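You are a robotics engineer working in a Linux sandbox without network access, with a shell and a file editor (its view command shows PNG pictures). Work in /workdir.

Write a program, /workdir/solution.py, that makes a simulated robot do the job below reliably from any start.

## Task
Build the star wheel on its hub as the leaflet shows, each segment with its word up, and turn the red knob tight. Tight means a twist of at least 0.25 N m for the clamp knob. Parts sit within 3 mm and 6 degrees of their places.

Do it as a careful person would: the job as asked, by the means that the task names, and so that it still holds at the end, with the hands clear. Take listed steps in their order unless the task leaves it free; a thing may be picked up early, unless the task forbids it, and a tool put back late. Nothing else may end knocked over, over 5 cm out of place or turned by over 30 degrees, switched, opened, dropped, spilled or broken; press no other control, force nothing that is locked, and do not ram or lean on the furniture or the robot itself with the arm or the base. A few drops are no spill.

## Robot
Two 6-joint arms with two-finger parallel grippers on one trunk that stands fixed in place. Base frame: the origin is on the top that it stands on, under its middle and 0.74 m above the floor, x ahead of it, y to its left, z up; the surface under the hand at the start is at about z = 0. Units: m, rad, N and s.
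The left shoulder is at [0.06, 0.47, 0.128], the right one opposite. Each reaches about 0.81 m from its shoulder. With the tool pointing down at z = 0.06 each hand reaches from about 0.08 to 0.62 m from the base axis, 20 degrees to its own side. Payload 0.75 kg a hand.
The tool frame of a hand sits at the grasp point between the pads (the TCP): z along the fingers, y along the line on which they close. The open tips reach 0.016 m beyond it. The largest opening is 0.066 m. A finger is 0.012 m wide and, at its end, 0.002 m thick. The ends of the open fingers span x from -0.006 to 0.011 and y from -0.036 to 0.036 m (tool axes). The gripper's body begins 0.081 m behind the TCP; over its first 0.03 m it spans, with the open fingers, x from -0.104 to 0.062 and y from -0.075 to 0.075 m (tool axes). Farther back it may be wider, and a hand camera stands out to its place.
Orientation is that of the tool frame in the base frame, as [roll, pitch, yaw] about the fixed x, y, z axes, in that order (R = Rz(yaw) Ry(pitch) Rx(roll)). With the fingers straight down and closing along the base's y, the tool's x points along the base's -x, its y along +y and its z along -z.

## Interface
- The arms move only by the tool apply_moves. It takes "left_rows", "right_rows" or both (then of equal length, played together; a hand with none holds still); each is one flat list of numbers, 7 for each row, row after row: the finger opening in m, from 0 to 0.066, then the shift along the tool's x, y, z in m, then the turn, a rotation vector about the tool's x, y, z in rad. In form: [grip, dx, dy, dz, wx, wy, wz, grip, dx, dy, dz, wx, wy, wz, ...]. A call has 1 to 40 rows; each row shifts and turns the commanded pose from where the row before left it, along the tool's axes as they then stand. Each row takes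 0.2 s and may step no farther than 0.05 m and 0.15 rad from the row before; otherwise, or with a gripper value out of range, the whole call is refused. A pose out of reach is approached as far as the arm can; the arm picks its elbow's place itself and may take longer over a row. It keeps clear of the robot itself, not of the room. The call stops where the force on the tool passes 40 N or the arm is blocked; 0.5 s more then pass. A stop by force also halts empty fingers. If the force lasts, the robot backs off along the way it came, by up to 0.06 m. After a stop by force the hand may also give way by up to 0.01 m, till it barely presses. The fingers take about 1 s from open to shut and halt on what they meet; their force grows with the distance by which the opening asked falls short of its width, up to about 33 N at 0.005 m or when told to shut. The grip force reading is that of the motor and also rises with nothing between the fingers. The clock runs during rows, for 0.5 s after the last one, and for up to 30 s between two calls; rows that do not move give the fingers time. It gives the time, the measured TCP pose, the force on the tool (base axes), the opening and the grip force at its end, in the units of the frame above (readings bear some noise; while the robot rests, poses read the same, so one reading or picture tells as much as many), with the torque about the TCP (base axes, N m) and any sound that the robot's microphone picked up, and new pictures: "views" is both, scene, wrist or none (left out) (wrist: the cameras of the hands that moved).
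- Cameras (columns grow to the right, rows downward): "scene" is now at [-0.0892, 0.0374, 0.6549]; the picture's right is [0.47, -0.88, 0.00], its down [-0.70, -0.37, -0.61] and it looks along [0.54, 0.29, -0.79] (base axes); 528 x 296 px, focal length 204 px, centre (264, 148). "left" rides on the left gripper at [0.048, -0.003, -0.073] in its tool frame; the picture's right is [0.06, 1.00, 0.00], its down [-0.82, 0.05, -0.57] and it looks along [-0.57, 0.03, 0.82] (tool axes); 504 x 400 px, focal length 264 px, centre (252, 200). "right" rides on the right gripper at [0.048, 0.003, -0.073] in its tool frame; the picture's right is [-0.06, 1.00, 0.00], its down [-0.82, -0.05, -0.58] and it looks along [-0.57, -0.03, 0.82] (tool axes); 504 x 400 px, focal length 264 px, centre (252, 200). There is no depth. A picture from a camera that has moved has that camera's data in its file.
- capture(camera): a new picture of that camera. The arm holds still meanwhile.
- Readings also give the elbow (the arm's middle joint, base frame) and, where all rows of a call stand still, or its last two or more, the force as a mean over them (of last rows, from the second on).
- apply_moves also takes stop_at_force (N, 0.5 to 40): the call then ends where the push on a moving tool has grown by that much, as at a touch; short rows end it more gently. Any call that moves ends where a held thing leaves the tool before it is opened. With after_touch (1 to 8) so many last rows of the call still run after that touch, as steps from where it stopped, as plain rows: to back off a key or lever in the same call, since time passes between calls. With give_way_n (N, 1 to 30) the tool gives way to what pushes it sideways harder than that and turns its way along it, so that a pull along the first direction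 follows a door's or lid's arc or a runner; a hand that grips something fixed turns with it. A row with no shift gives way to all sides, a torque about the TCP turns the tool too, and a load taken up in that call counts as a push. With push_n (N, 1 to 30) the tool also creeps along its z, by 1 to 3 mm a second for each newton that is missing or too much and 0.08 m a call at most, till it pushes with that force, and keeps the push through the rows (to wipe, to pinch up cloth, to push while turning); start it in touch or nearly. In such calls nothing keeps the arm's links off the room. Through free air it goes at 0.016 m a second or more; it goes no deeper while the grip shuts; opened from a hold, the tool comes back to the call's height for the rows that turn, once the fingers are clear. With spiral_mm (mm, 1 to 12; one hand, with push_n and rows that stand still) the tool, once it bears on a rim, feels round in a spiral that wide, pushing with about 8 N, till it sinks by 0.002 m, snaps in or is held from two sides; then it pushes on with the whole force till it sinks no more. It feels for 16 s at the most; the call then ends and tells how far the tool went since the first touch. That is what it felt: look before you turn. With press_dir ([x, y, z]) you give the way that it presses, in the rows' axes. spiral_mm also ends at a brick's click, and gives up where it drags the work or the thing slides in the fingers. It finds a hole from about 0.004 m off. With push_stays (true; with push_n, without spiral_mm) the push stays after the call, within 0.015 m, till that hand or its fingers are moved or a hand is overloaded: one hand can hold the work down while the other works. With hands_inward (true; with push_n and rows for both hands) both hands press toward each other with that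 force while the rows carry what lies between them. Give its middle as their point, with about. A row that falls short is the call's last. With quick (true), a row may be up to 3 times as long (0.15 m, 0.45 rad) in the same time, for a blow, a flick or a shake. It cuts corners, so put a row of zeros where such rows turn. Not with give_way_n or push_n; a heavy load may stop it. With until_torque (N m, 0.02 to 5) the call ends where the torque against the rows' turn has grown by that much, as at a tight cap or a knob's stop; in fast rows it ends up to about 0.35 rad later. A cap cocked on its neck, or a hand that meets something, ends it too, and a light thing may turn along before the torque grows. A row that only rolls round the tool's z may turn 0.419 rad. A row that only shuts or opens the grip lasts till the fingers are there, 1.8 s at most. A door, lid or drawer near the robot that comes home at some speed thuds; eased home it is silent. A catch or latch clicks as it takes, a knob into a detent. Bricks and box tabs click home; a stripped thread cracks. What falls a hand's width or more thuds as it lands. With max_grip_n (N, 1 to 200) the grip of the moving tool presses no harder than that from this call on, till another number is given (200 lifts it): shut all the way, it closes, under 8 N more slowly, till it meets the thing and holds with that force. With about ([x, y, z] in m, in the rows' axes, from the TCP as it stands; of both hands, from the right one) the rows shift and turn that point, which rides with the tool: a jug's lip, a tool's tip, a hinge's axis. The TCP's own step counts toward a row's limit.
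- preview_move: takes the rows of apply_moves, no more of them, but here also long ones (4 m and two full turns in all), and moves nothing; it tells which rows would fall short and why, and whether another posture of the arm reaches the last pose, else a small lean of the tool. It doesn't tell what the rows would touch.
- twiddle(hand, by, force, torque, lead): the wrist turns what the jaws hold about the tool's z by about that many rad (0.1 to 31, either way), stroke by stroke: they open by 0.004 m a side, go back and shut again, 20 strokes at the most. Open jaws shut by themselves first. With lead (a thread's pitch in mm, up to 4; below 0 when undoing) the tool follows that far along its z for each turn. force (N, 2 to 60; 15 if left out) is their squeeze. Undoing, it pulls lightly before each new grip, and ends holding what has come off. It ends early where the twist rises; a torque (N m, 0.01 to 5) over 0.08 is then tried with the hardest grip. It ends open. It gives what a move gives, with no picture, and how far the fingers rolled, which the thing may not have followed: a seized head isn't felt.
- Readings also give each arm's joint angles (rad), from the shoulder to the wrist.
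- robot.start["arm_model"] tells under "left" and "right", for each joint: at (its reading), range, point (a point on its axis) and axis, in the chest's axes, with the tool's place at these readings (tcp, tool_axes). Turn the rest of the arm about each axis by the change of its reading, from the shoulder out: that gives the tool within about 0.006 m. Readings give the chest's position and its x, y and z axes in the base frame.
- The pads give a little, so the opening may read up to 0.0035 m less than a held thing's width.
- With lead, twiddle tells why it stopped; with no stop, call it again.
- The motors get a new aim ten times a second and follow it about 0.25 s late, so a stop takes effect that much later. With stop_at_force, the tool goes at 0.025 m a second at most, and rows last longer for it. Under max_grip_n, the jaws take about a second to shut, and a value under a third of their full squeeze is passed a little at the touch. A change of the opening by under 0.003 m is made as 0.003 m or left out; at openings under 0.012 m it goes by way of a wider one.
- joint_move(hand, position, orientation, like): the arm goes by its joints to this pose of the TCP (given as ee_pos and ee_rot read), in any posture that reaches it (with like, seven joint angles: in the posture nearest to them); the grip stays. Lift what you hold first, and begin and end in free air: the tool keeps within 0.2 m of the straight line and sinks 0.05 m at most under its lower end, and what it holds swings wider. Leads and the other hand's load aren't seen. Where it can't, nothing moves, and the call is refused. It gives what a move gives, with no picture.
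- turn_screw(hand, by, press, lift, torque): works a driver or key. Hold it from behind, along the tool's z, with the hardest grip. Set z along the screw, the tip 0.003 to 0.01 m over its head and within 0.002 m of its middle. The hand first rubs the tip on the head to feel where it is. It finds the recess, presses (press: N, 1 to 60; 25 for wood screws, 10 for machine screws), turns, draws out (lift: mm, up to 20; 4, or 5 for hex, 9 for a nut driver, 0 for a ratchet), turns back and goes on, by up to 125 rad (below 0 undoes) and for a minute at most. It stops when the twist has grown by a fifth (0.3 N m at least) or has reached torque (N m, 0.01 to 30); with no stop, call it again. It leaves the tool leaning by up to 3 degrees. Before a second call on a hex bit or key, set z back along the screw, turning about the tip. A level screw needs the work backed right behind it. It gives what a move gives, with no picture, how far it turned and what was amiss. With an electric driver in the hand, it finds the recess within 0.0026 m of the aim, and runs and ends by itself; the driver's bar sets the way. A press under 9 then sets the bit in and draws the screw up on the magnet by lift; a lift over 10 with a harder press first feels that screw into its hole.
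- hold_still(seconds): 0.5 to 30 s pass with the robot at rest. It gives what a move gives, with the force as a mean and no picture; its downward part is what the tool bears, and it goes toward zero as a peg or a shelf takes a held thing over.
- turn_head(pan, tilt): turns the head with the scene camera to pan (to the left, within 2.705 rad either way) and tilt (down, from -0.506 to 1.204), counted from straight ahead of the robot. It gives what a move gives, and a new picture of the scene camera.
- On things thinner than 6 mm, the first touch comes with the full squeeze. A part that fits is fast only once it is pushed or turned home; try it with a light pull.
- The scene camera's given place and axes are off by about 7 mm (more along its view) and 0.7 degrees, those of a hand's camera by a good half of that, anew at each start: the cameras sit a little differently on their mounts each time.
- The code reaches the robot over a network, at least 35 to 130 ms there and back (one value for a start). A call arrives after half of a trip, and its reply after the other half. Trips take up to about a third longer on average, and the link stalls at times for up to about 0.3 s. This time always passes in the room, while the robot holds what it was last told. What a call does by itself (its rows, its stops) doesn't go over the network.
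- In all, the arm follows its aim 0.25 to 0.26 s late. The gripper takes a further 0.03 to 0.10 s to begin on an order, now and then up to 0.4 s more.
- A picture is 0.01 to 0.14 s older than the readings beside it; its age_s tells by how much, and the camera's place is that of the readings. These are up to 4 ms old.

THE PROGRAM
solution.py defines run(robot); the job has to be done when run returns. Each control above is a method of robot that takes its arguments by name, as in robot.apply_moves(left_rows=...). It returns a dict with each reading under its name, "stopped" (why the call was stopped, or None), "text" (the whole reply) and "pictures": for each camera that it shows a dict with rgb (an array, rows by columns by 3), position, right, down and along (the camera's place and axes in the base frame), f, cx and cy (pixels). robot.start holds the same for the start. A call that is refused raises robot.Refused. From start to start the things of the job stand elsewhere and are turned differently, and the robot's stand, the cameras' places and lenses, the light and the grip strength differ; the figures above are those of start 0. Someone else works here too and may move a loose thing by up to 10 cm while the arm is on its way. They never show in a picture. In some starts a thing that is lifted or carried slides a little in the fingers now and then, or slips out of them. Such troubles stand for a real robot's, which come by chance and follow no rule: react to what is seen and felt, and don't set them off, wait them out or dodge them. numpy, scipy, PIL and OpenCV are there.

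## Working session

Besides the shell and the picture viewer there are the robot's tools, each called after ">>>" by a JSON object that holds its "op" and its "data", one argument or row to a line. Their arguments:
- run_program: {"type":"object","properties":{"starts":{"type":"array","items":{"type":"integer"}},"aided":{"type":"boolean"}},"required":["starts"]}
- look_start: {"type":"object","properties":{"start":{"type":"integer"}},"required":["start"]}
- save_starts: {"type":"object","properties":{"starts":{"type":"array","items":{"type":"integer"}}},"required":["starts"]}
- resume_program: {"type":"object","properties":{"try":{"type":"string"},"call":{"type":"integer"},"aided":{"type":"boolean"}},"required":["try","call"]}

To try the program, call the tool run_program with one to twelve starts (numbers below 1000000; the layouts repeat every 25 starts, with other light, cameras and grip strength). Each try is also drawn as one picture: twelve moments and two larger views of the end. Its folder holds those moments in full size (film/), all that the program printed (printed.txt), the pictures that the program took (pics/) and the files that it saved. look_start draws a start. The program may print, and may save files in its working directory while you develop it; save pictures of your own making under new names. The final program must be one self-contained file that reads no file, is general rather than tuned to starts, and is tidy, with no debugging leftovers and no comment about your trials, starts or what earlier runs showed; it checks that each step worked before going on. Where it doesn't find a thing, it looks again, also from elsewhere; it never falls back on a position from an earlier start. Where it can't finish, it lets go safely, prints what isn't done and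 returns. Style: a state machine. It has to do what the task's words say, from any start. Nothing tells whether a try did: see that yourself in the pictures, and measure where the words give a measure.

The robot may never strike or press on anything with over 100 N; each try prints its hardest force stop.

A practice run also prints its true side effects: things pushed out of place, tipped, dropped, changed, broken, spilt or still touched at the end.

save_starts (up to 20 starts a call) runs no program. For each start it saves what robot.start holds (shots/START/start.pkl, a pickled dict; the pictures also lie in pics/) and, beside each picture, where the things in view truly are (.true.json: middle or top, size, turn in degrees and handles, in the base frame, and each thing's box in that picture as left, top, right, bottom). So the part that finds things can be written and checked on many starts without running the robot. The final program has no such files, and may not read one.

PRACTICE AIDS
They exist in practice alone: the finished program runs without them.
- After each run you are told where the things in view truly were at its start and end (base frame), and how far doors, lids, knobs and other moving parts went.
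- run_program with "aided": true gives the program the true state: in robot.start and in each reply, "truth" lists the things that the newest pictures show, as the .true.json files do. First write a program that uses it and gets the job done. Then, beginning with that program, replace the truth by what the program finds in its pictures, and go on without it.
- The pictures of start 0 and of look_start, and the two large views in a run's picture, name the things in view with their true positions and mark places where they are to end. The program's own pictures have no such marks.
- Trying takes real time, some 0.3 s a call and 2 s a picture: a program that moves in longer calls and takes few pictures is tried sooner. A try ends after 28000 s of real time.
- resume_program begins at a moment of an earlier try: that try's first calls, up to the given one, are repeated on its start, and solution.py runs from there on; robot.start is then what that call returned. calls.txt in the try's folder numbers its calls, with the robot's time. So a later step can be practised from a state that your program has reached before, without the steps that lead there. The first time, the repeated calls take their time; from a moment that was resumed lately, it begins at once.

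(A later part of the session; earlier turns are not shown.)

View /workdir/view/a.png

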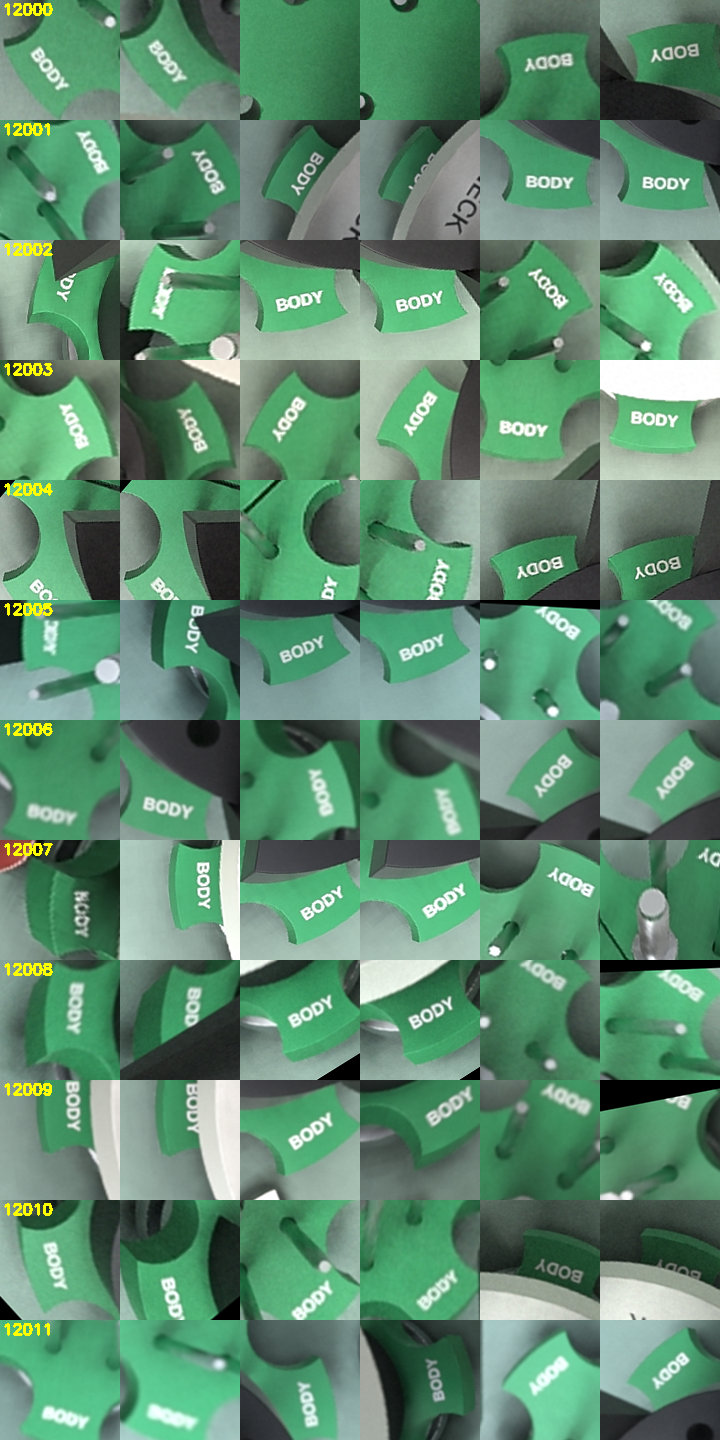

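View /workdir/runs/054_start12004/film.png

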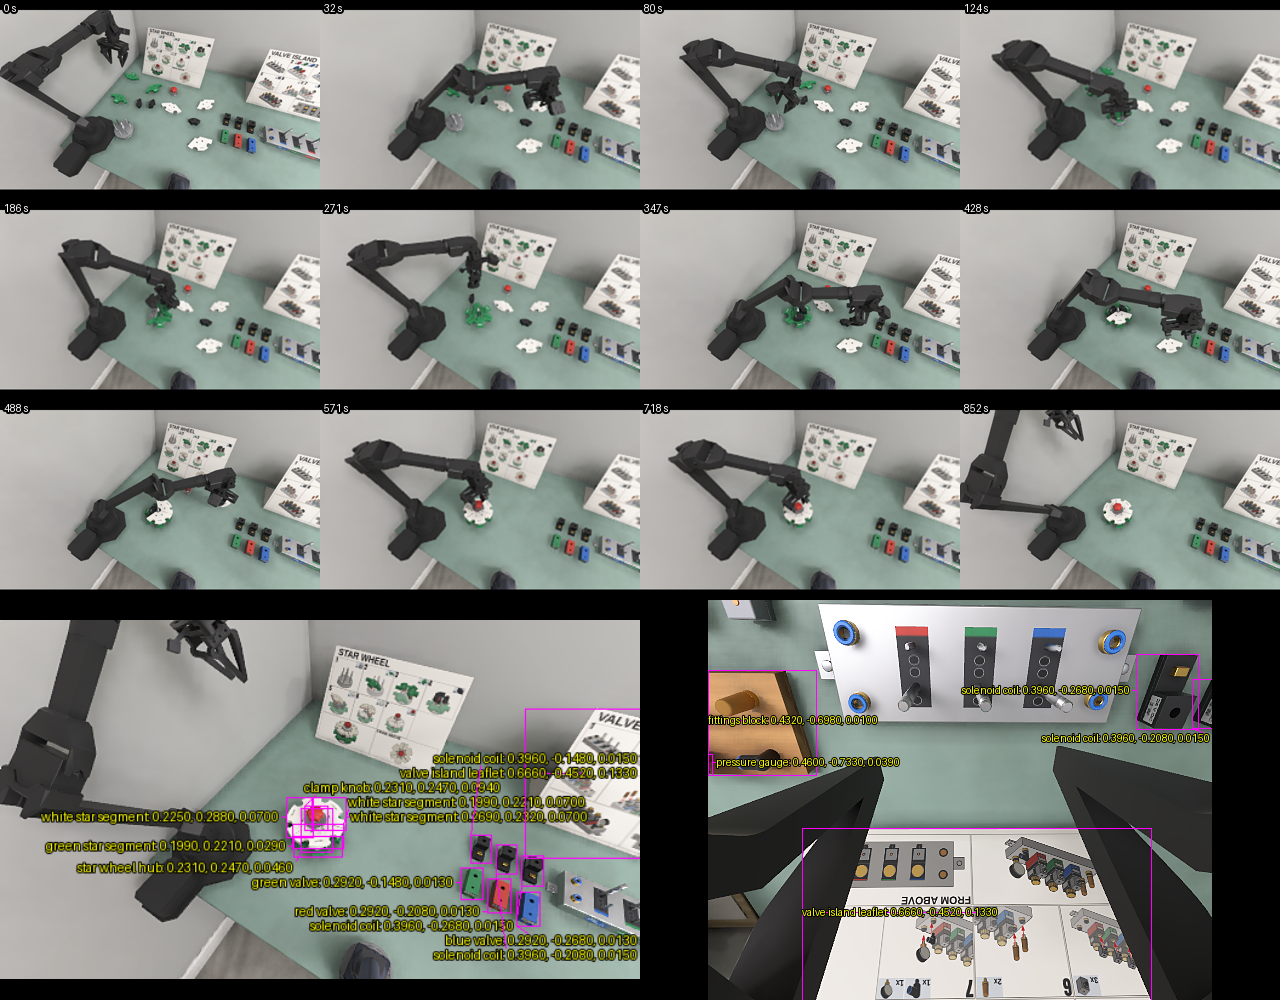

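>>> {"op": "run_program", "data": {
  "starts": [12012,12013,12014,12015,12016,12017,12018,12019,12020,12021,12022,12023]
}}

```text
start 12012: the program ran to its end; ended at 871 s after 650 calls; force stops 0; side effects: none; picture: runs/055_start12012/film.png
truly, at the start (base frame, m): star wheel hub middle [0.402, 0.174, 0.046], turned 21.0 degrees; green star segment middle [0.216, 0.472, 0.007], turned -70.0 degrees; spacer block middle [0.22, 0.241, 0.014], turned 64.0 degrees; white star segment middle [0.238, -0.006, 0.006], turned -66.0 degrees; green star segment middle [0.365, 0.478, 0.007], turned -118.0 degrees; spacer block middle [0.272, 0.136, 0.014], turned -59.0 degrees; white star segment middle [0.369, -0.033, 0.006], turned -98.0 degrees; green star segment middle [0.499, 0.463, 0.007], turned -84.0 degrees; spacer block middle [0.3, 0.338, 0.014], turned -174.0 degrees; white star segment middle [0.517, 0.002, 0.006], turned 92.0 degrees; clamp knob middle [0.442, 0.327, 0.018], turned -72.0 degrees; solenoid coil middle [0.396, -0.268, 0.015], turned -90.0 degrees; valve island leaflet middle [0.666, -0.452, 0.133], turned -90.0 degrees; blue valve middle [0.292, -0.268, 0.013], turned -90.0 degrees; fittings block middle [0.432, -0.698, 0.01], turned -90.0 degrees; pressure gauge middle [0.46, -0.733, 0.039], turned -90.0 degrees
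truly, at the end (base frame, m): star wheel hub middle [0.399, 0.175, 0.046], turned 20.0 degrees; green star segment middle [0.414, 0.136, 0.029], turned 20.0 degrees; white star segment middle [0.414, 0.137, 0.07], turned 21.0 degrees; white star segment middle [0.359, 0.182, 0.07], turned -100.0 degrees; green star segment middle [0.359, 0.182, 0.029], turned -100.0 degrees; white star segment middle [0.426, 0.206, 0.07], turned 140.0 degrees; clamp knob middle [0.399, 0.175, 0.094], turned -89.0 degrees; solenoid coil middle [0.396, -0.268, 0.015], turned -90.0 degrees; valve island leaflet middle [0.666, -0.452, 0.133], turned -90.0 degrees; blue valve middle [0.292, -0.268, 0.013], turned -90.0 degrees; fittings block middle [0.432, -0.698, 0.01], turned -90.0 degrees; pressure gauge middle [0.46, -0.733, 0.039], turned -90.0 degrees; solenoid coil middle [0.396, -0.208, 0.015], turned -90.0 degrees; red valve middle [0.292, -0.208, 0.013], turned -90.0 degrees; solenoid coil middle [0.396, -0.148, 0.015], turned -90.0 degrees; green valve middle [0.292, -0.148, 0.013], turned -90.0 degrees
The green segment is no longer where it was.
The star wheel is built and its knob is tight (0.48 N m).

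start 12013: the program ran to its end; ended at 808 s after 547 calls; force stops 0; side effects: none; picture: runs/055_start12013/film.png
truly, at the start (base frame, m): star wheel hub middle [0.319, 0.331, 0.046], turned 31.0 degrees; green star segment middle [0.317, 0.532, 0.007], turned -173.0 degrees; spacer block middle [0.416, 0.082, 0.014], turned 160.0 degrees; white star segment middle [0.237, 0.119, 0.006], turned -105.0 degrees; green star segment middle [0.151, 0.28, 0.007], turned -111.0 degrees; spacer block middle [0.199, 0.433, 0.014], turned 125.0 degrees; white star segment middle [0.274, -0.025, 0.006], turned 9.0 degrees; green star segment middle [0.471, 0.559, 0.007], turned -21.0 degrees; spacer block middle [0.511, 0.231, 0.014], turned 70.0 degrees; white star segment middle [0.508, 0.108, 0.006], turned -83.0 degrees; clamp knob middle [0.484, 0.384, 0.018], turned 39.0 degrees; green valve middle [0.292, -0.098, 0.013], turned -90.0 degrees; solenoid coil middle [0.396, -0.098, 0.015], turned -90.0 degrees; red valve middle [0.292, -0.158, 0.013], turned -90.0 degrees; solenoid coil middle [0.396, -0.158, 0.015], turned -90.0 degrees; blue valve middle [0.292, -0.218, 0.013], turned -90.0 degrees
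truly, at the end (base frame, m): star wheel hub middle [0.32, 0.329, 0.046], turned 34.0 degrees; white star segment middle [0.279, 0.326, 0.07], turned -86.0 degrees; green star segment middle [0.278, 0.326, 0.029], turned -86.0 degrees; white star segment middle [0.343, 0.295, 0.07], turned 34.0 degrees; green star segment middle [0.343, 0.295, 0.029], turned 34.0 degrees; white star segment middle [0.338, 0.366, 0.07], turned 154.0 degrees; clamp knob middle [0.32, 0.329, 0.094], turned 46.0 degrees; fittings block middle [0.432, -0.648, 0.01], turned -90.0 degrees; pressure gauge middle [0.46, -0.683, 0.039], turned -90.0 degrees; blue valve middle [0.292, -0.218, 0.013], turned -90.0 degrees; solenoid coil middle [0.396, -0.218, 0.015], turned -90.0 degrees; red valve middle [0.292, -0.158, 0.013], turned -90.0 degrees; valve island leaflet middle [0.666, -0.402, 0.133], turned -90.0 degrees; solenoid coil middle [0.396, -0.158, 0.015], turned -90.0 degrees; green valve middle [0.292, -0.098, 0.013], turned -90.0 degrees
The hub is no longer where it was.
The green segment is no longer where it was.
The star wheel is built and its knob is tight (0.41 N m).

start 12014: the program ran to its end; ended at 812 s after 629 calls; force stops 0; side effects: none; picture: runs/055_start12014/film.png
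truly, at the start (base frame, m): star wheel hub middle [0.39, 0.244, 0.046], turned -98.0 degrees; green star segment middle [0.21, 0.228, 0.007], turned -135.0 degrees; spacer block middle [0.21, 0.408, 0.014], turned -175.0 degrees; white star segment middle [0.253, 0.048, 0.006], turned -136.0 degrees; green star segment middle [0.379, 0.397, 0.007], turned -174.0 degrees; spacer block middle [0.265, 0.529, 0.014], turned 93.0 degrees; white star segment middle [0.397, -0.043, 0.006], turned -99.0 degrees; green star segment middle [0.528, 0.516, 0.007], turned 22.0 degrees; spacer block middle [0.531, 0.293, 0.014], turned 97.0 degrees; white star segment middle [0.505, -0.067, 0.006], turned -90.0 degrees; clamp knob middle [0.506, 0.171, 0.018], turned 97.0 degrees; solenoid coil middle [0.396, -0.268, 0.015], turned -90.0 degrees; valve island leaflet middle [0.666, -0.452, 0.133], turned -90.0 degrees; blue valve middle [0.292, -0.268, 0.013], turned -90.0 degrees; fittings block middle [0.432, -0.698, 0.01], turned -90.0 degrees; pressure gauge middle [0.46, -0.733, 0.039], turned -90.0 degrees
truly, at the end (base frame, m): star wheel hub middle [0.39, 0.245, 0.046], turned -94.0 degrees; green star segment middle [0.349, 0.248, 0.029], turned -95.0 degrees; white star segment middle [0.35, 0.248, 0.07], turned -94.0 degrees; white star segment middle [0.409, 0.208, 0.07], turned 26.0 degrees; green star segment middle [0.408, 0.208, 0.029], turned 26.0 degrees; white star segment middle [0.414, 0.278, 0.07], turned 146.0 degrees; clamp knob middle [0.39, 0.245, 0.094], turned 98.0 degrees; solenoid coil middle [0.396, -0.268, 0.015], turned -90.0 degrees; valve island leaflet middle [0.666, -0.452, 0.133], turned -90.0 degrees; blue valve middle [0.292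, -0.268, 0.013], turned -90.0 degrees; fittings block middle [0.432, -0.698, 0.01], turned -90.0 degrees; pressure gauge middle [0.46, -0.733, 0.039], turned -90.0 degrees; solenoid coil middle [0.396, -0.208, 0.015], turned -90.0 degrees; red valve middle [0.292, -0.208, 0.013], turned -90.0 degrees; solenoid coil middle [0.396, -0.148, 0.015], turned -90.0 degrees; green valve middle [0.292, -0.148, 0.013], turned -90.0 degrees
The star wheel is built and its knob is tight (0.45 N m).

start 12015: the program ran to its end; ended at 814 s after 602 calls; force stops 0; side effects: none; picture: runs/055_start12015/film.png
truly, at the start (base frame, m): star wheel hub middle [0.393, 0.185, 0.046], turned -111.0 degrees; green star segment middle [0.285, 0.493, 0.007], turned -9.0 degrees; spacer block middle [0.169, 0.208, 0.014], turned -37.0 degrees; white star segment middle [0.136, 0.076, 0.006], turned 164.0 degrees; green star segment middle [0.379, 0.356, 0.007], turned 151.0 degrees; spacer block middle [0.277, 0.241, 0.014], turned -170.0 degrees; white star segment middle [0.341, 0.023, 0.006], turned -98.0 degrees; green star segment middle [0.508, 0.474, 0.007], turned -89.0 degrees; spacer block middle [0.51, 0.263, 0.014], turned -37.0 degrees; white star segment middle [0.472, 0.009, 0.006], turned -110.0 degrees; clamp knob middle [0.515, 0.157, 0.018], turned -121.0 degrees; green valve middle [0.292, -0.148, 0.013], turned -90.0 degrees; solenoid coil middle [0.396, -0.148, 0.015], turned -90.0 degrees; red valve middle [0.292, -0.208, 0.013], turned -90.0 degrees; solenoid coil middle [0.396, -0.208, 0.015], turned -90.0 degrees; blue valve middle [0.292, -0.268, 0.013], turned -90.0 degrees
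truly, at the end (base frame, m): star wheel hub middle [0.404, 0.248, 0.046], turned -107.0 degrees; green star segment middle [0.413, 0.208, 0.029], turned 13.0 degrees; white star segment middle [0.365, 0.26, 0.07], turned -107.0 degrees; white star segment middle [0.413, 0.208, 0.07], turned 14.0 degrees; green star segment middle [0.365, 0.26, 0.029], turned -107.0 degrees; white star segment middle [0.434, 0.276, 0.07], turned 133.0 degrees; clamp knob middle [0.404, 0.248, 0.094], turned -155.0 degrees; blue valve middle [0.292, -0.268, 0.013], turned -90.0 degrees; solenoid coil middle [0.396, -0.268, 0.015], turned -90.0 degrees; red valve middle [0.292, -0.208, 0.013], turned -90.0 degrees; fittings block middle [0.432, -0.698, 0.01], turned -90.0 degrees; solenoid coil middle [0.396, -0.208, 0.015], turned -90.0 degrees; valve island leaflet middle [0.666, -0.452, 0.133], turned -90.0 degrees; green valve middle [0.292, -0.148, 0.013], turned -90.0 degrees; solenoid coil middle [0.396, -0.148, 0.015], turned -90.0 degrees
The hub is no longer where it was.
The star wheel is built and its knob is tight (0.46 N m).

start 12016: the program ran to its end; ended at 906 s after 653 calls; force stops 0; side effects: none; picture: runs/055_start12016/film.png
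truly, at the start (base frame, m): star wheel hub middle [0.315, 0.173, 0.046], turned -72.0 degrees; green star segment middle [0.225, 0.426, 0.007], turned 129.0 degrees; spacer block middle [0.509, 0.195, 0.014], turned -112.0 degrees; white star segment middle [0.261, 0.009, 0.006], turned -140.0 degrees; green star segment middle [0.371, 0.396, 0.007], turned -103.0 degrees; spacer block middle [0.424, 0.284, 0.014], turned 13.0 degrees; white star segment middle [0.392, 0.015, 0.006], turned -93.0 degrees; green star segment middle [0.489, 0.401, 0.007], turned -115.0 degrees; spacer block middle [0.195, 0.299, 0.014], turned 5.0 degrees; white star segment middle [0.507, 0.071, 0.006], turned -87.0 degrees; clamp knob middle [0.174, 0.148, 0.018], turned 6.0 degrees; solenoid coil middle [0.396, -0.268, 0.015], turned -90.0 degrees; valve island leaflet middle [0.666, -0.452, 0.133], turned -90.0 degrees; blue valve middle [0.292, -0.268, 0.013], turned -90.0 degrees; fittings block middle [0.432, -0.698, 0.01], turned -90.0 degrees; pressure gauge middle [0.46, -0.733, 0.039], turned -90.0 degrees
truly, at the end (base frame, m): star wheel hub middle [0.318, 0.17, 0.046], turned -68.0 degrees; white star segment middle [0.28, 0.154, 0.07], turned -68.0 degrees; green star segment middle [0.28, 0.155, 0.029], turned -68.0 degrees; white star segment middle [0.324, 0.21, 0.07], turned 172.0 degrees; white star segment middle [0.35, 0.144, 0.07], turned 52.0 degrees; clamp knob middle [0.318, 0.17, 0.094], turned 2.0 degrees; solenoid coil middle [0.396, -0.268, 0.015], turned -90.0 degrees; valve island leaflet middle [0.666, -0.452, 0.133], turned -90.0 degrees; blue valve middle [0.292, -0.268, 0.013], turned -90.0 degrees; fittings block middle [0.432, -0.698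, 0.01], turned -90.0 degrees; pressure gauge middle [0.46, -0.733, 0.039], turned -90.0 degrees; solenoid coil middle [0.396, -0.208, 0.015], turned -90.0 degrees; red valve middle [0.292, -0.208, 0.013], turned -90.0 degrees; solenoid coil middle [0.396, -0.148, 0.015], turned -90.0 degrees; green valve middle [0.292, -0.148, 0.013], turned -90.0 degrees
INSERT: a move ended early: stopped in row 6 (left hand): the held thing left the tool; the commanded pose is now the measured one
INSERT: a move ended early: stopped in row 1 (left hand): the held thing left the tool; the commanded pose is now the measured one
The star wheel is built and its knob is tight (0.44 N m).

start 12017: the program ran to its end; ended at 771 s after 581 calls; force stops 0; side effects: none; picture: runs/055_start12017/film.png
truly, at the start (base frame, m): star wheel hub middle [0.389, 0.198, 0.046], turned -81.0 degrees; green star segment middle [0.282, 0.483, 0.007], turned 92.0 degrees; spacer block middle [0.274, 0.275, 0.014], turned 65.0 degrees; white star segment middle [0.246, 0.085, 0.006], turned 83.0 degrees; green star segment middle [0.379, 0.379, 0.007], turned 93.0 degrees; spacer block middle [0.129, 0.233, 0.014], turned -58.0 degrees; white star segment middle [0.354, 0.005, 0.006], turned -106.0 degrees; green star segment middle [0.499, 0.373, 0.007], turned -109.0 degrees; spacer block middle [0.26, 0.374, 0.014], turned 10.0 degrees; white star segment middle [0.507, -0.02, 0.006], turned -104.0 degrees; clamp knob middle [0.506, 0.215, 0.018], turned -53.0 degrees; solenoid coil middle [0.396, -0.268, 0.015], turned -90.0 degrees; valve island leaflet middle [0.666, -0.452, 0.133], turned -90.0 degrees; blue valve middle [0.292, -0.268, 0.013], turned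 -90.0 degrees; fittings block middle [0.432, -0.698, 0.01], turned -90.0 degrees; pressure gauge middle [0.46, -0.733, 0.039], turned -90.0 degrees
truly, at the end (base frame, m): star wheel hub middle [0.389, 0.198, 0.046], turned -83.0 degrees; white star segment middle [0.405, 0.236, 0.07], turned 157.0 degrees; green star segment middle [0.405, 0.236, 0.029], turned 157.0 degrees; white star segment middle [0.349, 0.194, 0.07], turned -83.0 degrees; green star segment middle [0.348, 0.193, 0.029], turned -83.0 degrees; white star segment middle [0.414, 0.165, 0.07], turned 37.0 degrees; clamp knob middle [0.389, 0.198, 0.094], turned -70.0 degrees; solenoid coil middle [0.396, -0.268, 0.015], turned -90.0 degrees; valve island leaflet middle [0.666, -0.452, 0.133], turned -90.0 degrees; blue valve middle [0.292, -0.268, 0.013], turned -90.0 degrees; fittings block middle [0.432, -0.698, 0.01], turned -90.0 degrees; pressure gauge middle [0.46, -0.733, 0.039], turned -90.0 degrees; solenoid coil middle [0.396, -0.208, 0.015], turned -90.0 degrees; red valve middle [0.292, -0.208, 0.013], turned -90.0 degrees; solenoid coil middle [0.396, -0.148, 0.015], turned -90.0 degrees; green valve middle [0.292, -0.148, 0.013], turned -90.0 degrees
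The white segment is no longer where it was.
The star wheel is built and its knob is tight (0.41 N m).

start 12018: the program ran to its end; ended at 770 s after 614 calls; force stops 0; side effects: none; picture: runs/055_start12018/film.png
truly, at the start (base frame, m): star wheel hub middle [0.395, 0.175, 0.046], turned -30.0 degrees; green star segment middle [0.225, 0.466, 0.007], turned -68.0 degrees; spacer block middle [0.353, 0.307, 0.014], turned -46.0 degrees; white star segment middle [0.199, 0.041, 0.006], turned -1.0 degrees; green star segment middle [0.353, 0.434, 0.007], turned -97.0 degrees; spacer block middle [0.176, 0.34, 0.014], turned -77.0 degrees; white star segment middle [0.33, -0.019, 0.006], turned -84.0 degrees; green star segment middle [0.456, 0.445, 0.007], turned -87.0 degrees; spacer block middle [0.432, 0.296, 0.014], turned -72.0 degrees; white star segment middle [0.48, -0.023, 0.006], turned -96.0 degrees; clamp knob middle [0.23, 0.141, 0.018], turned 21.0 degrees; solenoid coil middle [0.396, -0.268, 0.015], turned -90.0 degrees; valve island leaflet middle [0.666, -0.452, 0.133], turned -90.0 degrees; blue valve middle [0.292, -0.268, 0.013], turned -90.0 degrees; fittings block middle [0.432, -0.698, 0.01], turned -90.0 degrees; pressure gauge middle [0.46, -0.733, 0.039], turned -90.0 degrees
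truly, at the end (base frame, m): star wheel hub middle [0.393, 0.177, 0.046], turned -29.0 degrees; white star segment middle [0.372, 0.141, 0.07], turned -29.0 degrees; green star segment middle [0.372, 0.141, 0.029], turned -29.0 degrees; white star segment middle [0.371, 0.212, 0.07], turned -148.0 degrees; green star segment middle [0.371, 0.212, 0.029], turned -149.0 degrees; white star segment middle [0.433, 0.177, 0.07], turned 91.0 degrees; clamp knob middle [0.393, 0.177, 0.094], turned 41.0 degrees; solenoid coil middle [0.396, -0.268, 0.015], turned -90.0 degrees; valve island leaflet middle [0.666, -0.452, 0.133], turned -90.0 degrees; blue valve middle [0.292, -0.268, 0.013], turned -90.0 degrees; fittings block middle [0.432, -0.698, 0.01], turned -90.0 degrees; pressure gauge middle [0.46, -0.733, 0.039], turned -90.0 degrees; solenoid coil middle [0.396, -0.208, 0.015], turned -90.0 degrees; red valve middle [0.292, -0.208, 0.013], turned -90.0 degrees; solenoid coil middle [0.396, -0.148, 0.015], turned -90.0 degrees; green valve middle [0.292, -0.148, 0.013], turned -90.0 degrees
The white segment is no longer where it was.
The star wheel is built and its knob is tight (0.46 N m).

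start 12019: the program ran to its end; ended at 847 s after 670 calls; force stops 0; side effects: none; picture: runs/055_start12019/film.png
truly, at the start (base frame, m): star wheel hub middle [0.377, 0.223, 0.046], turned -90.0 degrees; green star segment middle [0.209, 0.396, 0.007], turned 1.0 degrees; spacer block middle [0.169, 0.156, 0.014], turned 98.0 degrees; white star segment middle [0.144, 0.03, 0.006], turned -103.0 degrees; green star segment middle [0.376, 0.397, 0.007], turned -104.0 degrees; spacer block middle [0.252, 0.129, 0.014], turned 71.0 degrees; white star segment middle [0.31, -0.011, 0.006], turned -69.0 degrees; green star segment middle [0.475, 0.408, 0.007], turned -89.0 degrees; spacer block middle [0.482, 0.284, 0.014], turned 172.0 degrees; white star segment middle [0.442, 0.021, 0.006], turned -97.0 degrees; clamp knob middle [0.474, 0.154, 0.018], turned 3.0 degrees; green valve middle [0.292, -0.147, 0.013], turned -90.0 degrees; solenoid coil middle [0.396, -0.147, 0.015], turned -90.0 degrees; red valve middle [0.292, -0.207, 0.013], turned -90.0 degrees; solenoid coil middle [0.396, -0.207, 0.015], turned -90.0 degrees; blue valve middle [0.292, -0.267, 0.013], turned -90.0 degrees
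truly, at the end (base frame, m): star wheel hub middle [0.377, 0.225, 0.046], turned -92.0 degrees; green star segment middle [0.396, 0.189, 0.029], turned 28.0 degrees; white star segment middle [0.335, 0.227, 0.07], turned -92.0 degrees; green star segment middle [0.336, 0.227, 0.029], turned -92.0 degrees; white star segment middle [0.396, 0.189, 0.07], turned 29.0 degrees; green star segment middle [0.398, 0.261, 0.029], turned 149.0 degrees; white star segment middle [0.398, 0.26, 0.07], turned 147.0 degrees; clamp knob middle [0.377, 0.225, 0.094], turned -20.0 degrees; blue valve middle [0.292, -0.267, 0.013], turned -90.0 degrees; solenoid coil middle [0.396, -0.267, 0.015], turned -90.0 degrees; red valve middle [0.292, -0.207, 0.013], turned -90.0 degrees; fittings block middle [0.432, -0.697, 0.01], turned -90.0 degrees; solenoid coil middle [0.396, -0.207, 0.015], turned -90.0 degrees; valve island leaflet middle [0.666, -0.452, 0.133], turned -90.0 degrees; green valve middle [0.292, -0.147, 0.013], turned -90.0 degrees; solenoid coil middle [0.396, -0.147, 0.015], turned -90.0 degrees
GRASP: lifting ended early: stopped in row 5 (left hand): the held thing left the tool; the commanded pose is now the measured one
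REACH: a place is out of reach
The star wheel is built and its knob is tight (0.40 N m).

start 12020: the program ran to its end; ended at 835 s after 645 calls; force stops 0; side effects: none; picture: runs/055_start12020/film.png
truly, at the start (base frame, m): star wheel hub middle [0.366, 0.191, 0.046], turned 149.0 degrees; green star segment middle [0.209, 0.472, 0.007], turned -52.0 degrees; spacer block middle [0.514, 0.281, 0.014], turned -67.0 degrees; white star segment middle [0.144, 0.033, 0.006], turned 172.0 degrees; green star segment middle [0.354, 0.361, 0.007], turned -91.0 degrees; spacer block middle [0.232, 0.345, 0.014], turned -149.0 degrees; white star segment middle [0.319, 0.023, 0.006], turned -95.0 degrees; green star segment middle [0.462, 0.442, 0.007], turned 94.0 degrees; spacer block middle [0.246, 0.076, 0.014], turned 94.0 degrees; white star segment middle [0.453, -0.008, 0.006], turned 151.0 degrees; clamp knob middle [0.497, 0.154, 0.018], turned 77.0 degrees; solenoid coil middle [0.396, -0.268, 0.015], turned -90.0 degrees; valve island leaflet middle [0.666, -0.452, 0.133], turned -90.0 degrees; blue valve middle [0.292, -0.268, 0.013], turned -90.0 degrees; fittings block middle [0.432, -0.698, 0.01], turned -90.0 degrees; solenoid coil middle [0.396, -0.208, 0.015], turned -90.0 degrees
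truly, at the end (base frame, m): star wheel hub middle [0.37, 0.189, 0.046], turned 152.0 degrees; white star segment middle [0.329, 0.187, 0.07], turned -88.0 degrees; green star segment middle [0.329, 0.187, 0.029], turned -88.0 degrees; white star segment middle [0.392, 0.154, 0.07], turned 32.0 degrees; green star segment middle [0.391, 0.154, 0.029], turned 31.0 degrees; white star segment middle [0.389, 0.225, 0.07], turned 152.0 degrees; clamp knob middle [0.37, 0.189, 0.094], turned 46.0 degrees; solenoid coil middle [0.396, -0.268, 0.015], turned -90.0 degrees; valve island leaflet middle [0.666, -0.452, 0.133], turned -90.0 degrees; blue valve middle [0.292, -0.268, 0.013], turned -90.0 degrees; fittings block middle [0.432, -0.698, 0.01], turned -90.0 degrees; solenoid coil middle [0.396, -0.208, 0.015], turned -90.0 degrees; red valve middle [0.292, -0.208, 0.013], turned -90.0 degrees; solenoid coil middle [0.396, -0.148, 0.015], turned -90.0 degrees; green valve middle [0.292, -0.148, 0.013], turned -90.0 degrees
The star wheel is built and its knob is tight (0.41 N m).

start 12021: the program ran to its end; ended at 809 s after 610 calls; force stops 0; side effects: none; picture: runs/055_start12021/film.png
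truly, at the start (base frame, m): star wheel hub middle [0.344, 0.188, 0.046], turned -169.0 degrees; green star segment middle [0.218, 0.475, 0.007], turned 82.0 degrees; spacer block middle [0.255, 0.288, 0.014], turned 4.0 degrees; white star segment middle [0.183, 0.027, 0.006], turned 164.0 degrees; green star segment middle [0.345, 0.433, 0.007], turned -88.0 degrees; spacer block middle [0.231, 0.151, 0.014], turned -179.0 degrees; white star segment middle [0.346, -0.011, 0.006], turned -99.0 degrees; green star segment middle [0.465, 0.482, 0.007], turned -69.0 degrees; spacer block middle [0.466, 0.201, 0.014], turned 16.0 degrees; white star segment middle [0.533, -0.049, 0.006], turned -98.0 degrees; clamp knob middle [0.474, 0.293, 0.018], turned -34.0 degrees; solenoid coil middle [0.396, -0.268, 0.015], turned -90.0 degrees; valve island leaflet middle [0.666, -0.452, 0.133], turned -90.0 degrees; blue valve middle [0.292, -0.268, 0.013], turned -90.0 degrees; fittings block middle [0.432, -0.698, 0.01], turned -90.0 degrees; pressure gauge middle [0.46, -0.733, 0.039], turned -90.0 degrees
truly, at the end (base frame, m): star wheel hub middle [0.342, 0.185, 0.046], turned -179.0 degrees; white star segment middle [0.341, 0.226, 0.07], turned -179.0 degrees; green star segment middle [0.307, 0.163, 0.029], turned -59.0 degrees; white star segment middle [0.307, 0.163, 0.07], turned -58.0 degrees; white star segment middle [0.378, 0.165, 0.07], turned 62.0 degrees; clamp knob middle [0.342, 0.185, 0.094], turned -106.0 degrees; solenoid coil middle [0.396, -0.268, 0.015], turned -90.0 degrees; valve island leaflet middle [0.666, -0.452, 0.133], turned -90.0 degrees; blue valve middle [0.292, -0.268, 0.013], turned -90.0 degrees; fittings block middle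 [0.432, -0.698, 0.01], turned -90.0 degrees; pressure gauge middle [0.46, -0.733, 0.039], turned -90.0 degrees; solenoid coil middle [0.396, -0.208, 0.015], turned -90.0 degrees; red valve middle [0.292, -0.208, 0.013], turned -90.0 degrees; solenoid coil middle [0.396, -0.148, 0.015], turned -90.0 degrees; green valve middle [0.292, -0.148, 0.013], turned -90.0 degrees
The star wheel is built and its knob is tight (0.43 N m).

start 12022: the program ran to its end; ended at 834 s after 626 calls; force stops 0; side effects: none; picture: runs/055_start12022/film.png
truly, at the start (base frame, m): star wheel hub middle [0.478, 0.191, 0.046], turned 23.0 degrees; green star segment middle [0.301, 0.39, 0.007], turned -86.0 degrees; spacer block middle [0.338, 0.281, 0.014], turned 162.0 degrees; white star segment middle [0.209, 0.032, 0.006], turned 19.0 degrees; green star segment middle [0.098, 0.273, 0.007], turned 71.0 degrees; spacer block middle [0.251, 0.249, 0.014], turned 71.0 degrees; white star segment middle [0.318, -0.085, 0.006], turned 0.0 degrees; green star segment middle [0.558, 0.452, 0.007], turned 85.0 degrees; spacer block middle [0.46, 0.464, 0.014], turned 50.0 degrees; white star segment middle [0.46, -0.014, 0.006], turned -61.0 degrees; clamp knob middle [0.317, 0.153, 0.018], turned -66.0 degrees; solenoid coil middle [0.396, -0.268, 0.015], turned -90.0 degrees; valve island leaflet middle [0.666, -0.452, 0.133], turned -90.0 degrees; blue valve middle [0.292, -0.268, 0.013], turned -90.0 degrees; fittings block middle [0.432, -0.698, 0.01], turned -90.0 degrees; pressure gauge middle [0.46, -0.733, 0.039], turned -90.0 degrees
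truly, at the end (base frame, m): star wheel hub middle [0.486, 0.292, 0.046], turned 32.0 degrees; green star segment middle [0.444, 0.291, 0.029], turned -88.0 degrees; white star segment middle [0.507, 0.257, 0.07], turned 32.0 degrees; white star segment middle [0.505, 0.329, 0.07], turned 151.0 degrees; green star segment middle [0.507, 0.257, 0.029], turned 31.0 degrees; white star segment middle [0.445, 0.291, 0.07], turned -88.0 degrees; clamp knob middle [0.486, 0.292, 0.094], turned -76.0 degrees; solenoid coil middle [0.396, -0.268, 0.015], turned -90.0 degrees; valve island leaflet middle [0.666, -0.452, 0.133], turned -90.0 degrees; blue valve middle [0.292, -0.268, 0.013], turned -90.0 degrees; fittings block middle [0.432, -0.698, 0.01], turned -90.0 degrees; pressure gauge middle [0.46, -0.733, 0.039], turned -90.0 degrees; solenoid coil middle [0.396, -0.208, 0.015], turned -90.0 degrees; red valve middle [0.292, -0.208, 0.013], turned -90.0 degrees; solenoid coil middle [0.396, -0.148, 0.015], turned -90.0 degrees; green valve middle [0.292, -0.148, 0.013], turned -90.0 degrees
The star wheel is built and its knob is tight (0.40 N m).

start 12023: the program ran to its end; ended at 773 s after 576 calls; force stops 0; side effects: none; picture: runs/055_start12023/film.png
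truly, at the start (base frame, m): star wheel hub middle [0.324, 0.168, 0.046], turned 85.0 degrees; green star segment middle [0.245, 0.445, 0.007], turned 79.0 degrees; spacer block middle [0.111, 0.269, 0.014], turned 49.0 degrees; white star segment middle [0.197, 0.105, 0.006], turned -90.0 degrees; green star segment middle [0.379, 0.442, 0.007], turned -79.0 degrees; spacer block middle [0.197, 0.268, 0.014], turned -31.0 degrees; white star segment middle [0.354, 0.002, 0.006], turned -95.0 degrees; green star segment middle [0.49, 0.37, 0.007], turned -90.0 degrees; spacer block middle [0.517, 0.165, 0.014], turned -13.0 degrees; white star segment middle [0.464, 0.017, 0.006], turned -100.0 degrees; clamp knob middle [0.357, 0.282, 0.018], turned 33.0 degrees; solenoid coil middle [0.396, -0.268, 0.015], turned -90.0 degrees; valve island leaflet middle [0.666, -0.452, 0.133], turned -90.0 degrees; fittings block middle [0.432, -0.698, 0.01], turned -90.0 degrees; blue valve middle [0.292, -0.268, 0.013], turned -90.0 degrees; pressure gauge middle [0.46, -0.733, 0.039], turned -90.0 degrees
truly, at the end (base frame, m): star wheel hub middle [0.324, 0.167, 0.046], turned 89.0 degrees; white star segment middle [0.303, 0.133, 0.07], turned -32.0 degrees; green star segment middle [0.303, 0.133, 0.029], turned -31.0 degrees; white star segment middle [0.305, 0.204, 0.07], turned -152.0 degrees; green star segment middle [0.305, 0.204, 0.029], turned -151.0 degrees; white star segment middle [0.365, 0.167, 0.07], turned 88.0 degrees; clamp knob middle [0.324, 0.167, 0.094], turned -19.0 degrees; solenoid coil middle [0.396, -0.268, 0.015], turned -90.0 degrees; valve island leaflet middle [0.666, -0.452, 0.133], turned -90.0 degrees; fittings block middle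 [0.432, -0.698, 0.01], turned -90.0 degrees; blue valve middle [0.292, -0.268, 0.013], turned -90.0 degrees; pressure gauge middle [0.46, -0.733, 0.039], turned -90.0 degrees; solenoid coil middle [0.396, -0.208, 0.015], turned -90.0 degrees; red valve middle [0.292, -0.208, 0.013], turned -90.0 degrees; solenoid coil middle [0.396, -0.148, 0.015], turned -90.0 degrees; green valve middle [0.292, -0.148, 0.013], turned -90.0 degrees
The green segment is no longer where it was.
The star wheel is built and its knob is tight (0.43 N m).
```

```bash
cd /workdir && python3 tools/words.py 055 && cp view/a.png view/b.png && python3 tools/teeth.py 055 12012,0.399,0.175,20 12013,0.32,0.329,34 12014,0.39,0.245,-94 12015,0.404,0.248,-107 12016,0.318,0.17,-68 12017,0.389,0.198,-83 12018,0.393,0.177,-29 12019,0.377,0.225,-92 12020,0.37,0.189,152 12021,0.342,0.185,-179 12022,0.486,0.292,32 12023,0.324,0.167,89; cmp solution.py final_v6.py && echo same; cat runs/054_*/printed.txt runs/055_*/printed.txt | grep -c "left the tool"; grep -l "left the tool" runs/054_*/printed.txt runs/055_*/printed.txt
```

```text
same
9
runs/054_start12000/printed.txt
runs/054_start12007/printed.txt
runs/054_start12008/printed.txt
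runs/054_start12010/printed.txt
runs/055_start12016/printed.txt
runs/055_start12019/printed.txt
```

View /workdir/view/b.png

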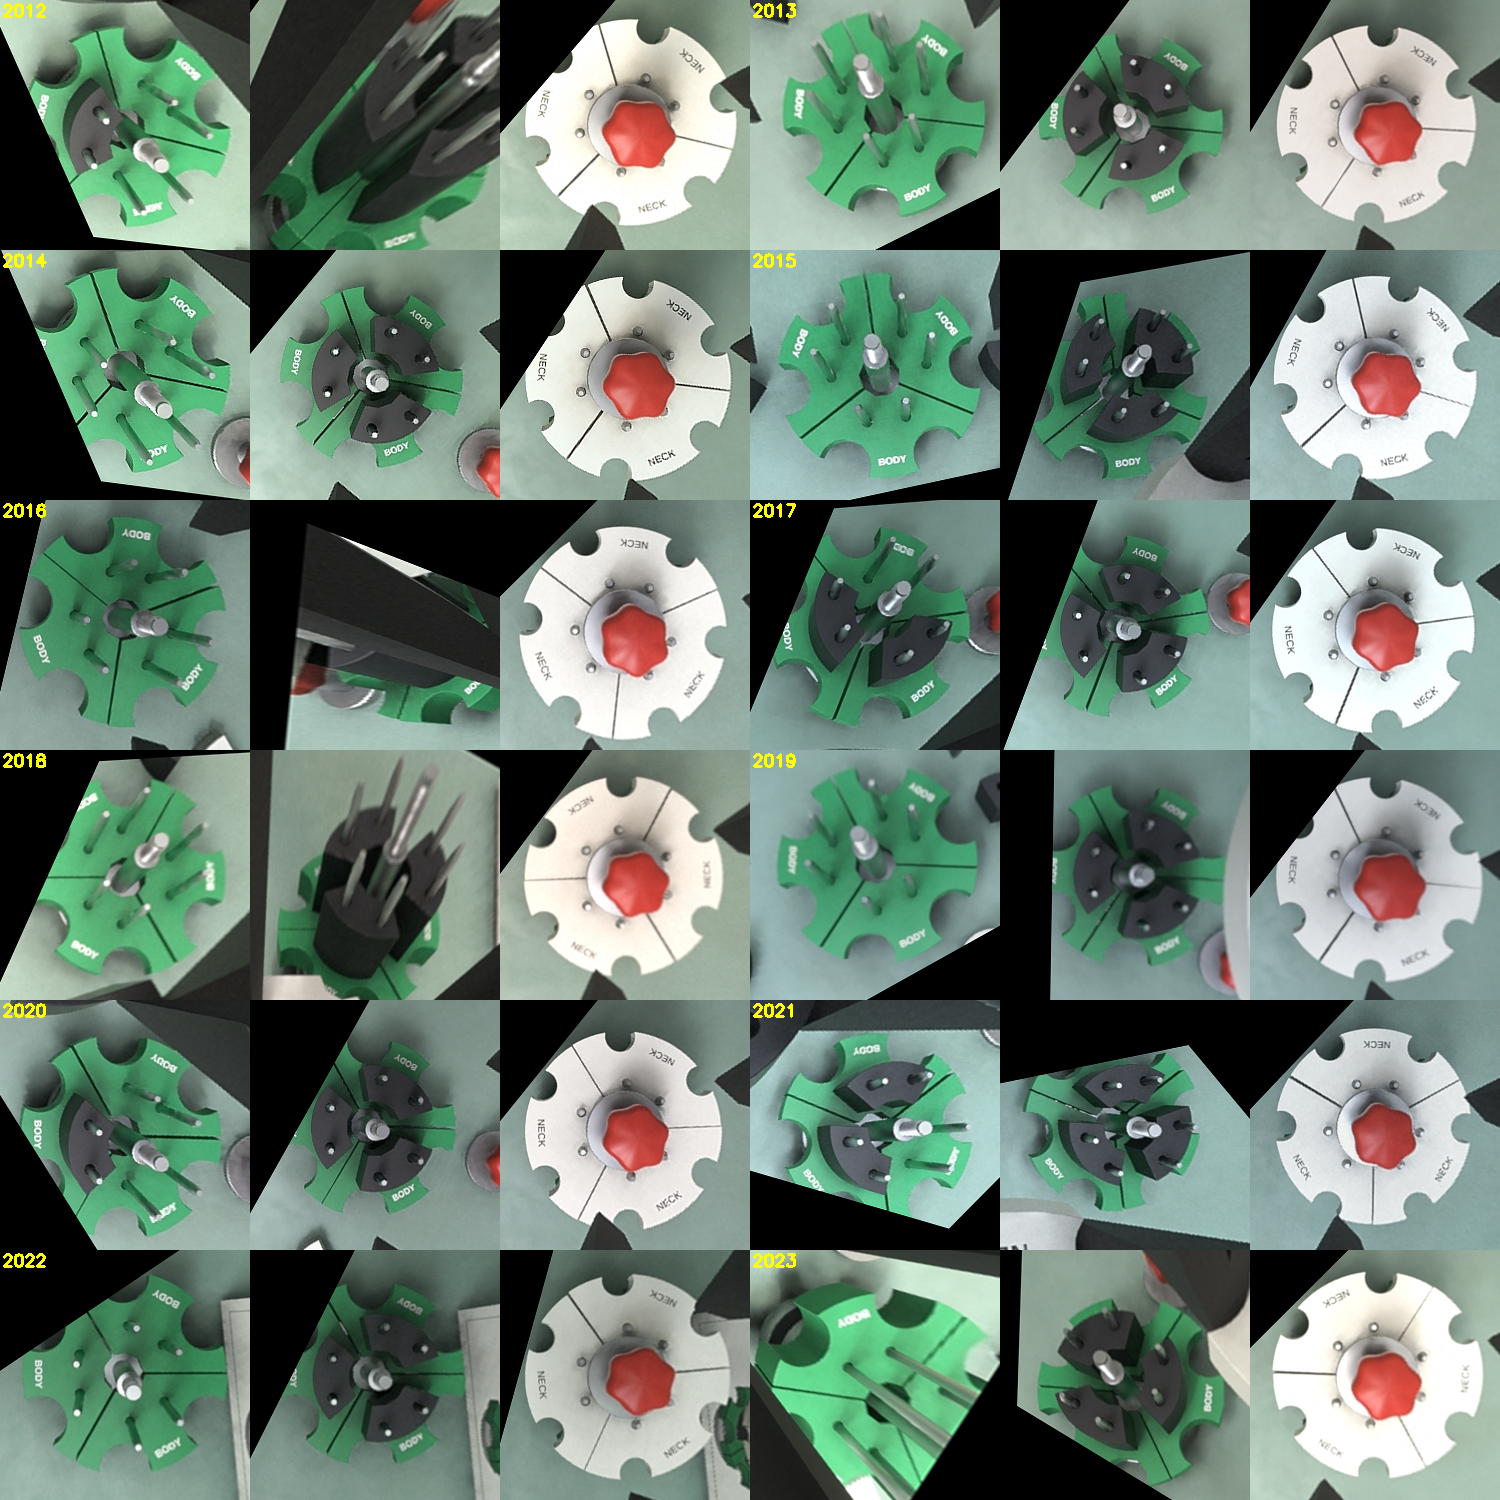

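View /workdir/view/a.png

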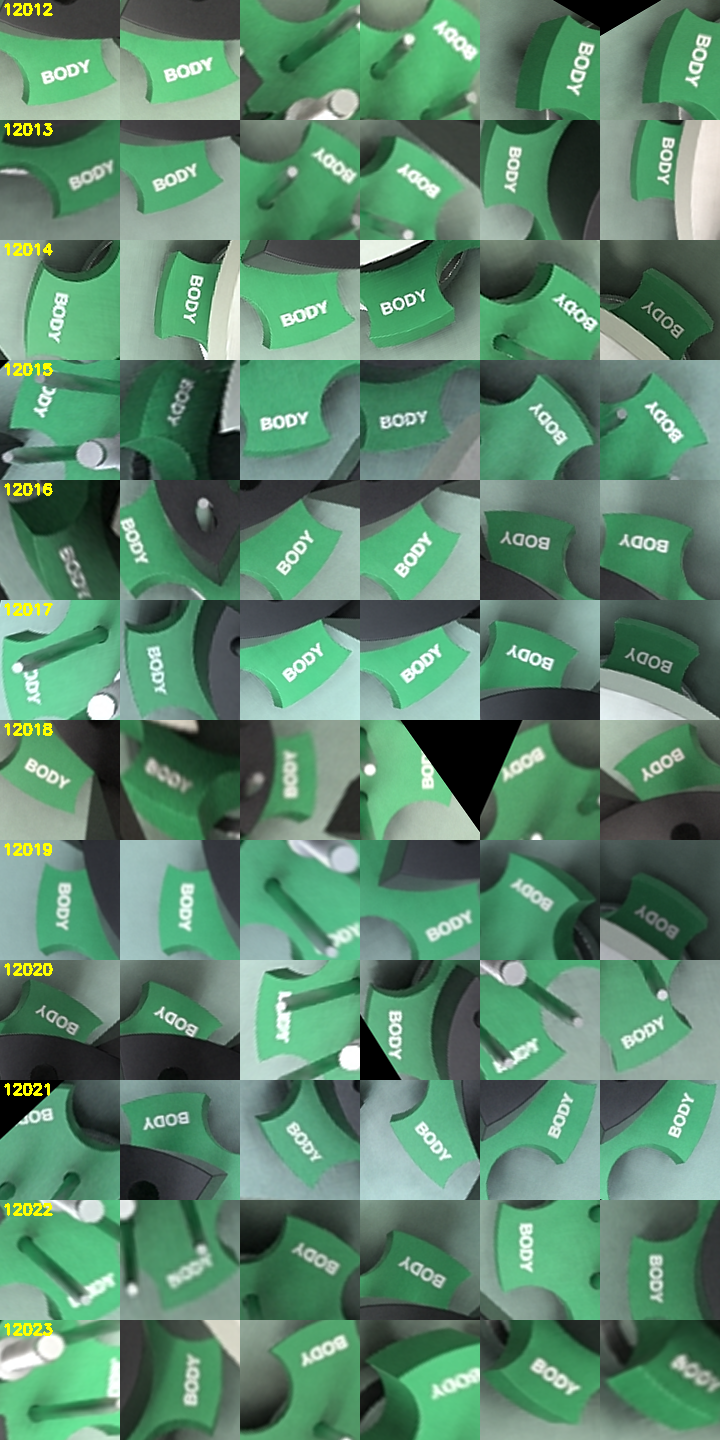

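>>> {"op": "run_program", "data": {
  "starts": [12024]
}}

```text
start 12024: the program ran to its end; ended at 1002 s after 762 calls; force stops 0; side effects: none; picture: runs/056_start12024/film.png
truly, at the start (base frame, m): star wheel hub middle [0.379, 0.22, 0.046], turned 160.0 degrees; green star segment middle [0.255, 0.479, 0.007], turned -31.0 degrees; spacer block middle [0.262, 0.137, 0.014], turned -125.0 degrees; white star segment middle [0.156, 0.136, 0.006], turned -94.0 degrees; green star segment middle [0.396, 0.437, 0.007], turned -92.0 degrees; spacer block middle [0.207, 0.262, 0.014], turned 109.0 degrees; white star segment middle [0.355, -0.023, 0.006], turned -122.0 degrees; green star segment middle [0.488, 0.473, 0.007], turned -93.0 degrees; spacer block middle [0.51, 0.241, 0.014], turned 74.0 degrees; white star segment middle [0.531, -0.057, 0.006], turned 95.0 degrees; clamp knob middle [0.516, 0.124, 0.018], turned 97.0 degrees; solenoid coil middle [0.396, -0.268, 0.015], turned -90.0 degrees; valve island leaflet middle [0.666, -0.452, 0.133], turned -90.0 degrees; blue valve middle [0.292, -0.268, 0.013], turned -90.0 degrees; fittings block middle [0.432, -0.698, 0.01], turned -90.0 degrees; pressure gauge middle [0.46, -0.733, 0.039], turned -90.0 degrees
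truly, at the end (base frame, m): star wheel hub middle [0.381, 0.22, 0.046], turned 164.0 degrees; green star segment middle [0.341, 0.21, 0.029], turned -76.0 degrees; white star segment middle [0.341, 0.21, 0.07], turned -76.0 degrees; white star segment middle [0.392, 0.259, 0.07], turned 164.0 degrees; green star segment middle [0.392, 0.259, 0.029], turned 163.0 degrees; white star segment middle [0.409, 0.19, 0.07], turned 44.0 degrees; clamp knob middle [0.381, 0.22, 0.094], turned 118.0 degrees; solenoid coil middle [0.396, -0.268, 0.015], turned -90.0 degrees; valve island leaflet middle [0.666, -0.452, 0.133], turned -90.0 degrees; blue valve middle [0.292, -0.268, 0.013], turned -90.0 degrees; fittings block middle [0.432, -0.698, 0.01], turned -90.0 degrees; solenoid coil middle [0.396, -0.208, 0.015], turned -90.0 degrees; red valve middle [0.292, -0.208, 0.013], turned -90.0 degrees; solenoid coil middle [0.396, -0.148, 0.015], turned -90.0 degrees; green valve middle [0.292, -0.148, 0.013], turned -90.0 degrees
INSERT: a move ended early: stopped in row 12 (left hand): the held thing left the tool; the commanded pose is now the measured one
INSERT: a move ended early: stopped in row 5 (left hand): the held thing left the tool; the commanded pose is now the measured one
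GRASP: lifting ended early: stopped in row 5 (left hand): the held thing left the tool; the commanded pose is now the measured one
GRASP: lifting ended early: stopped in row 5 (left hand): the held thing left the tool; the commanded pose is now the measured one
The star wheel is built and its knob is tight (0.43 N m).
```

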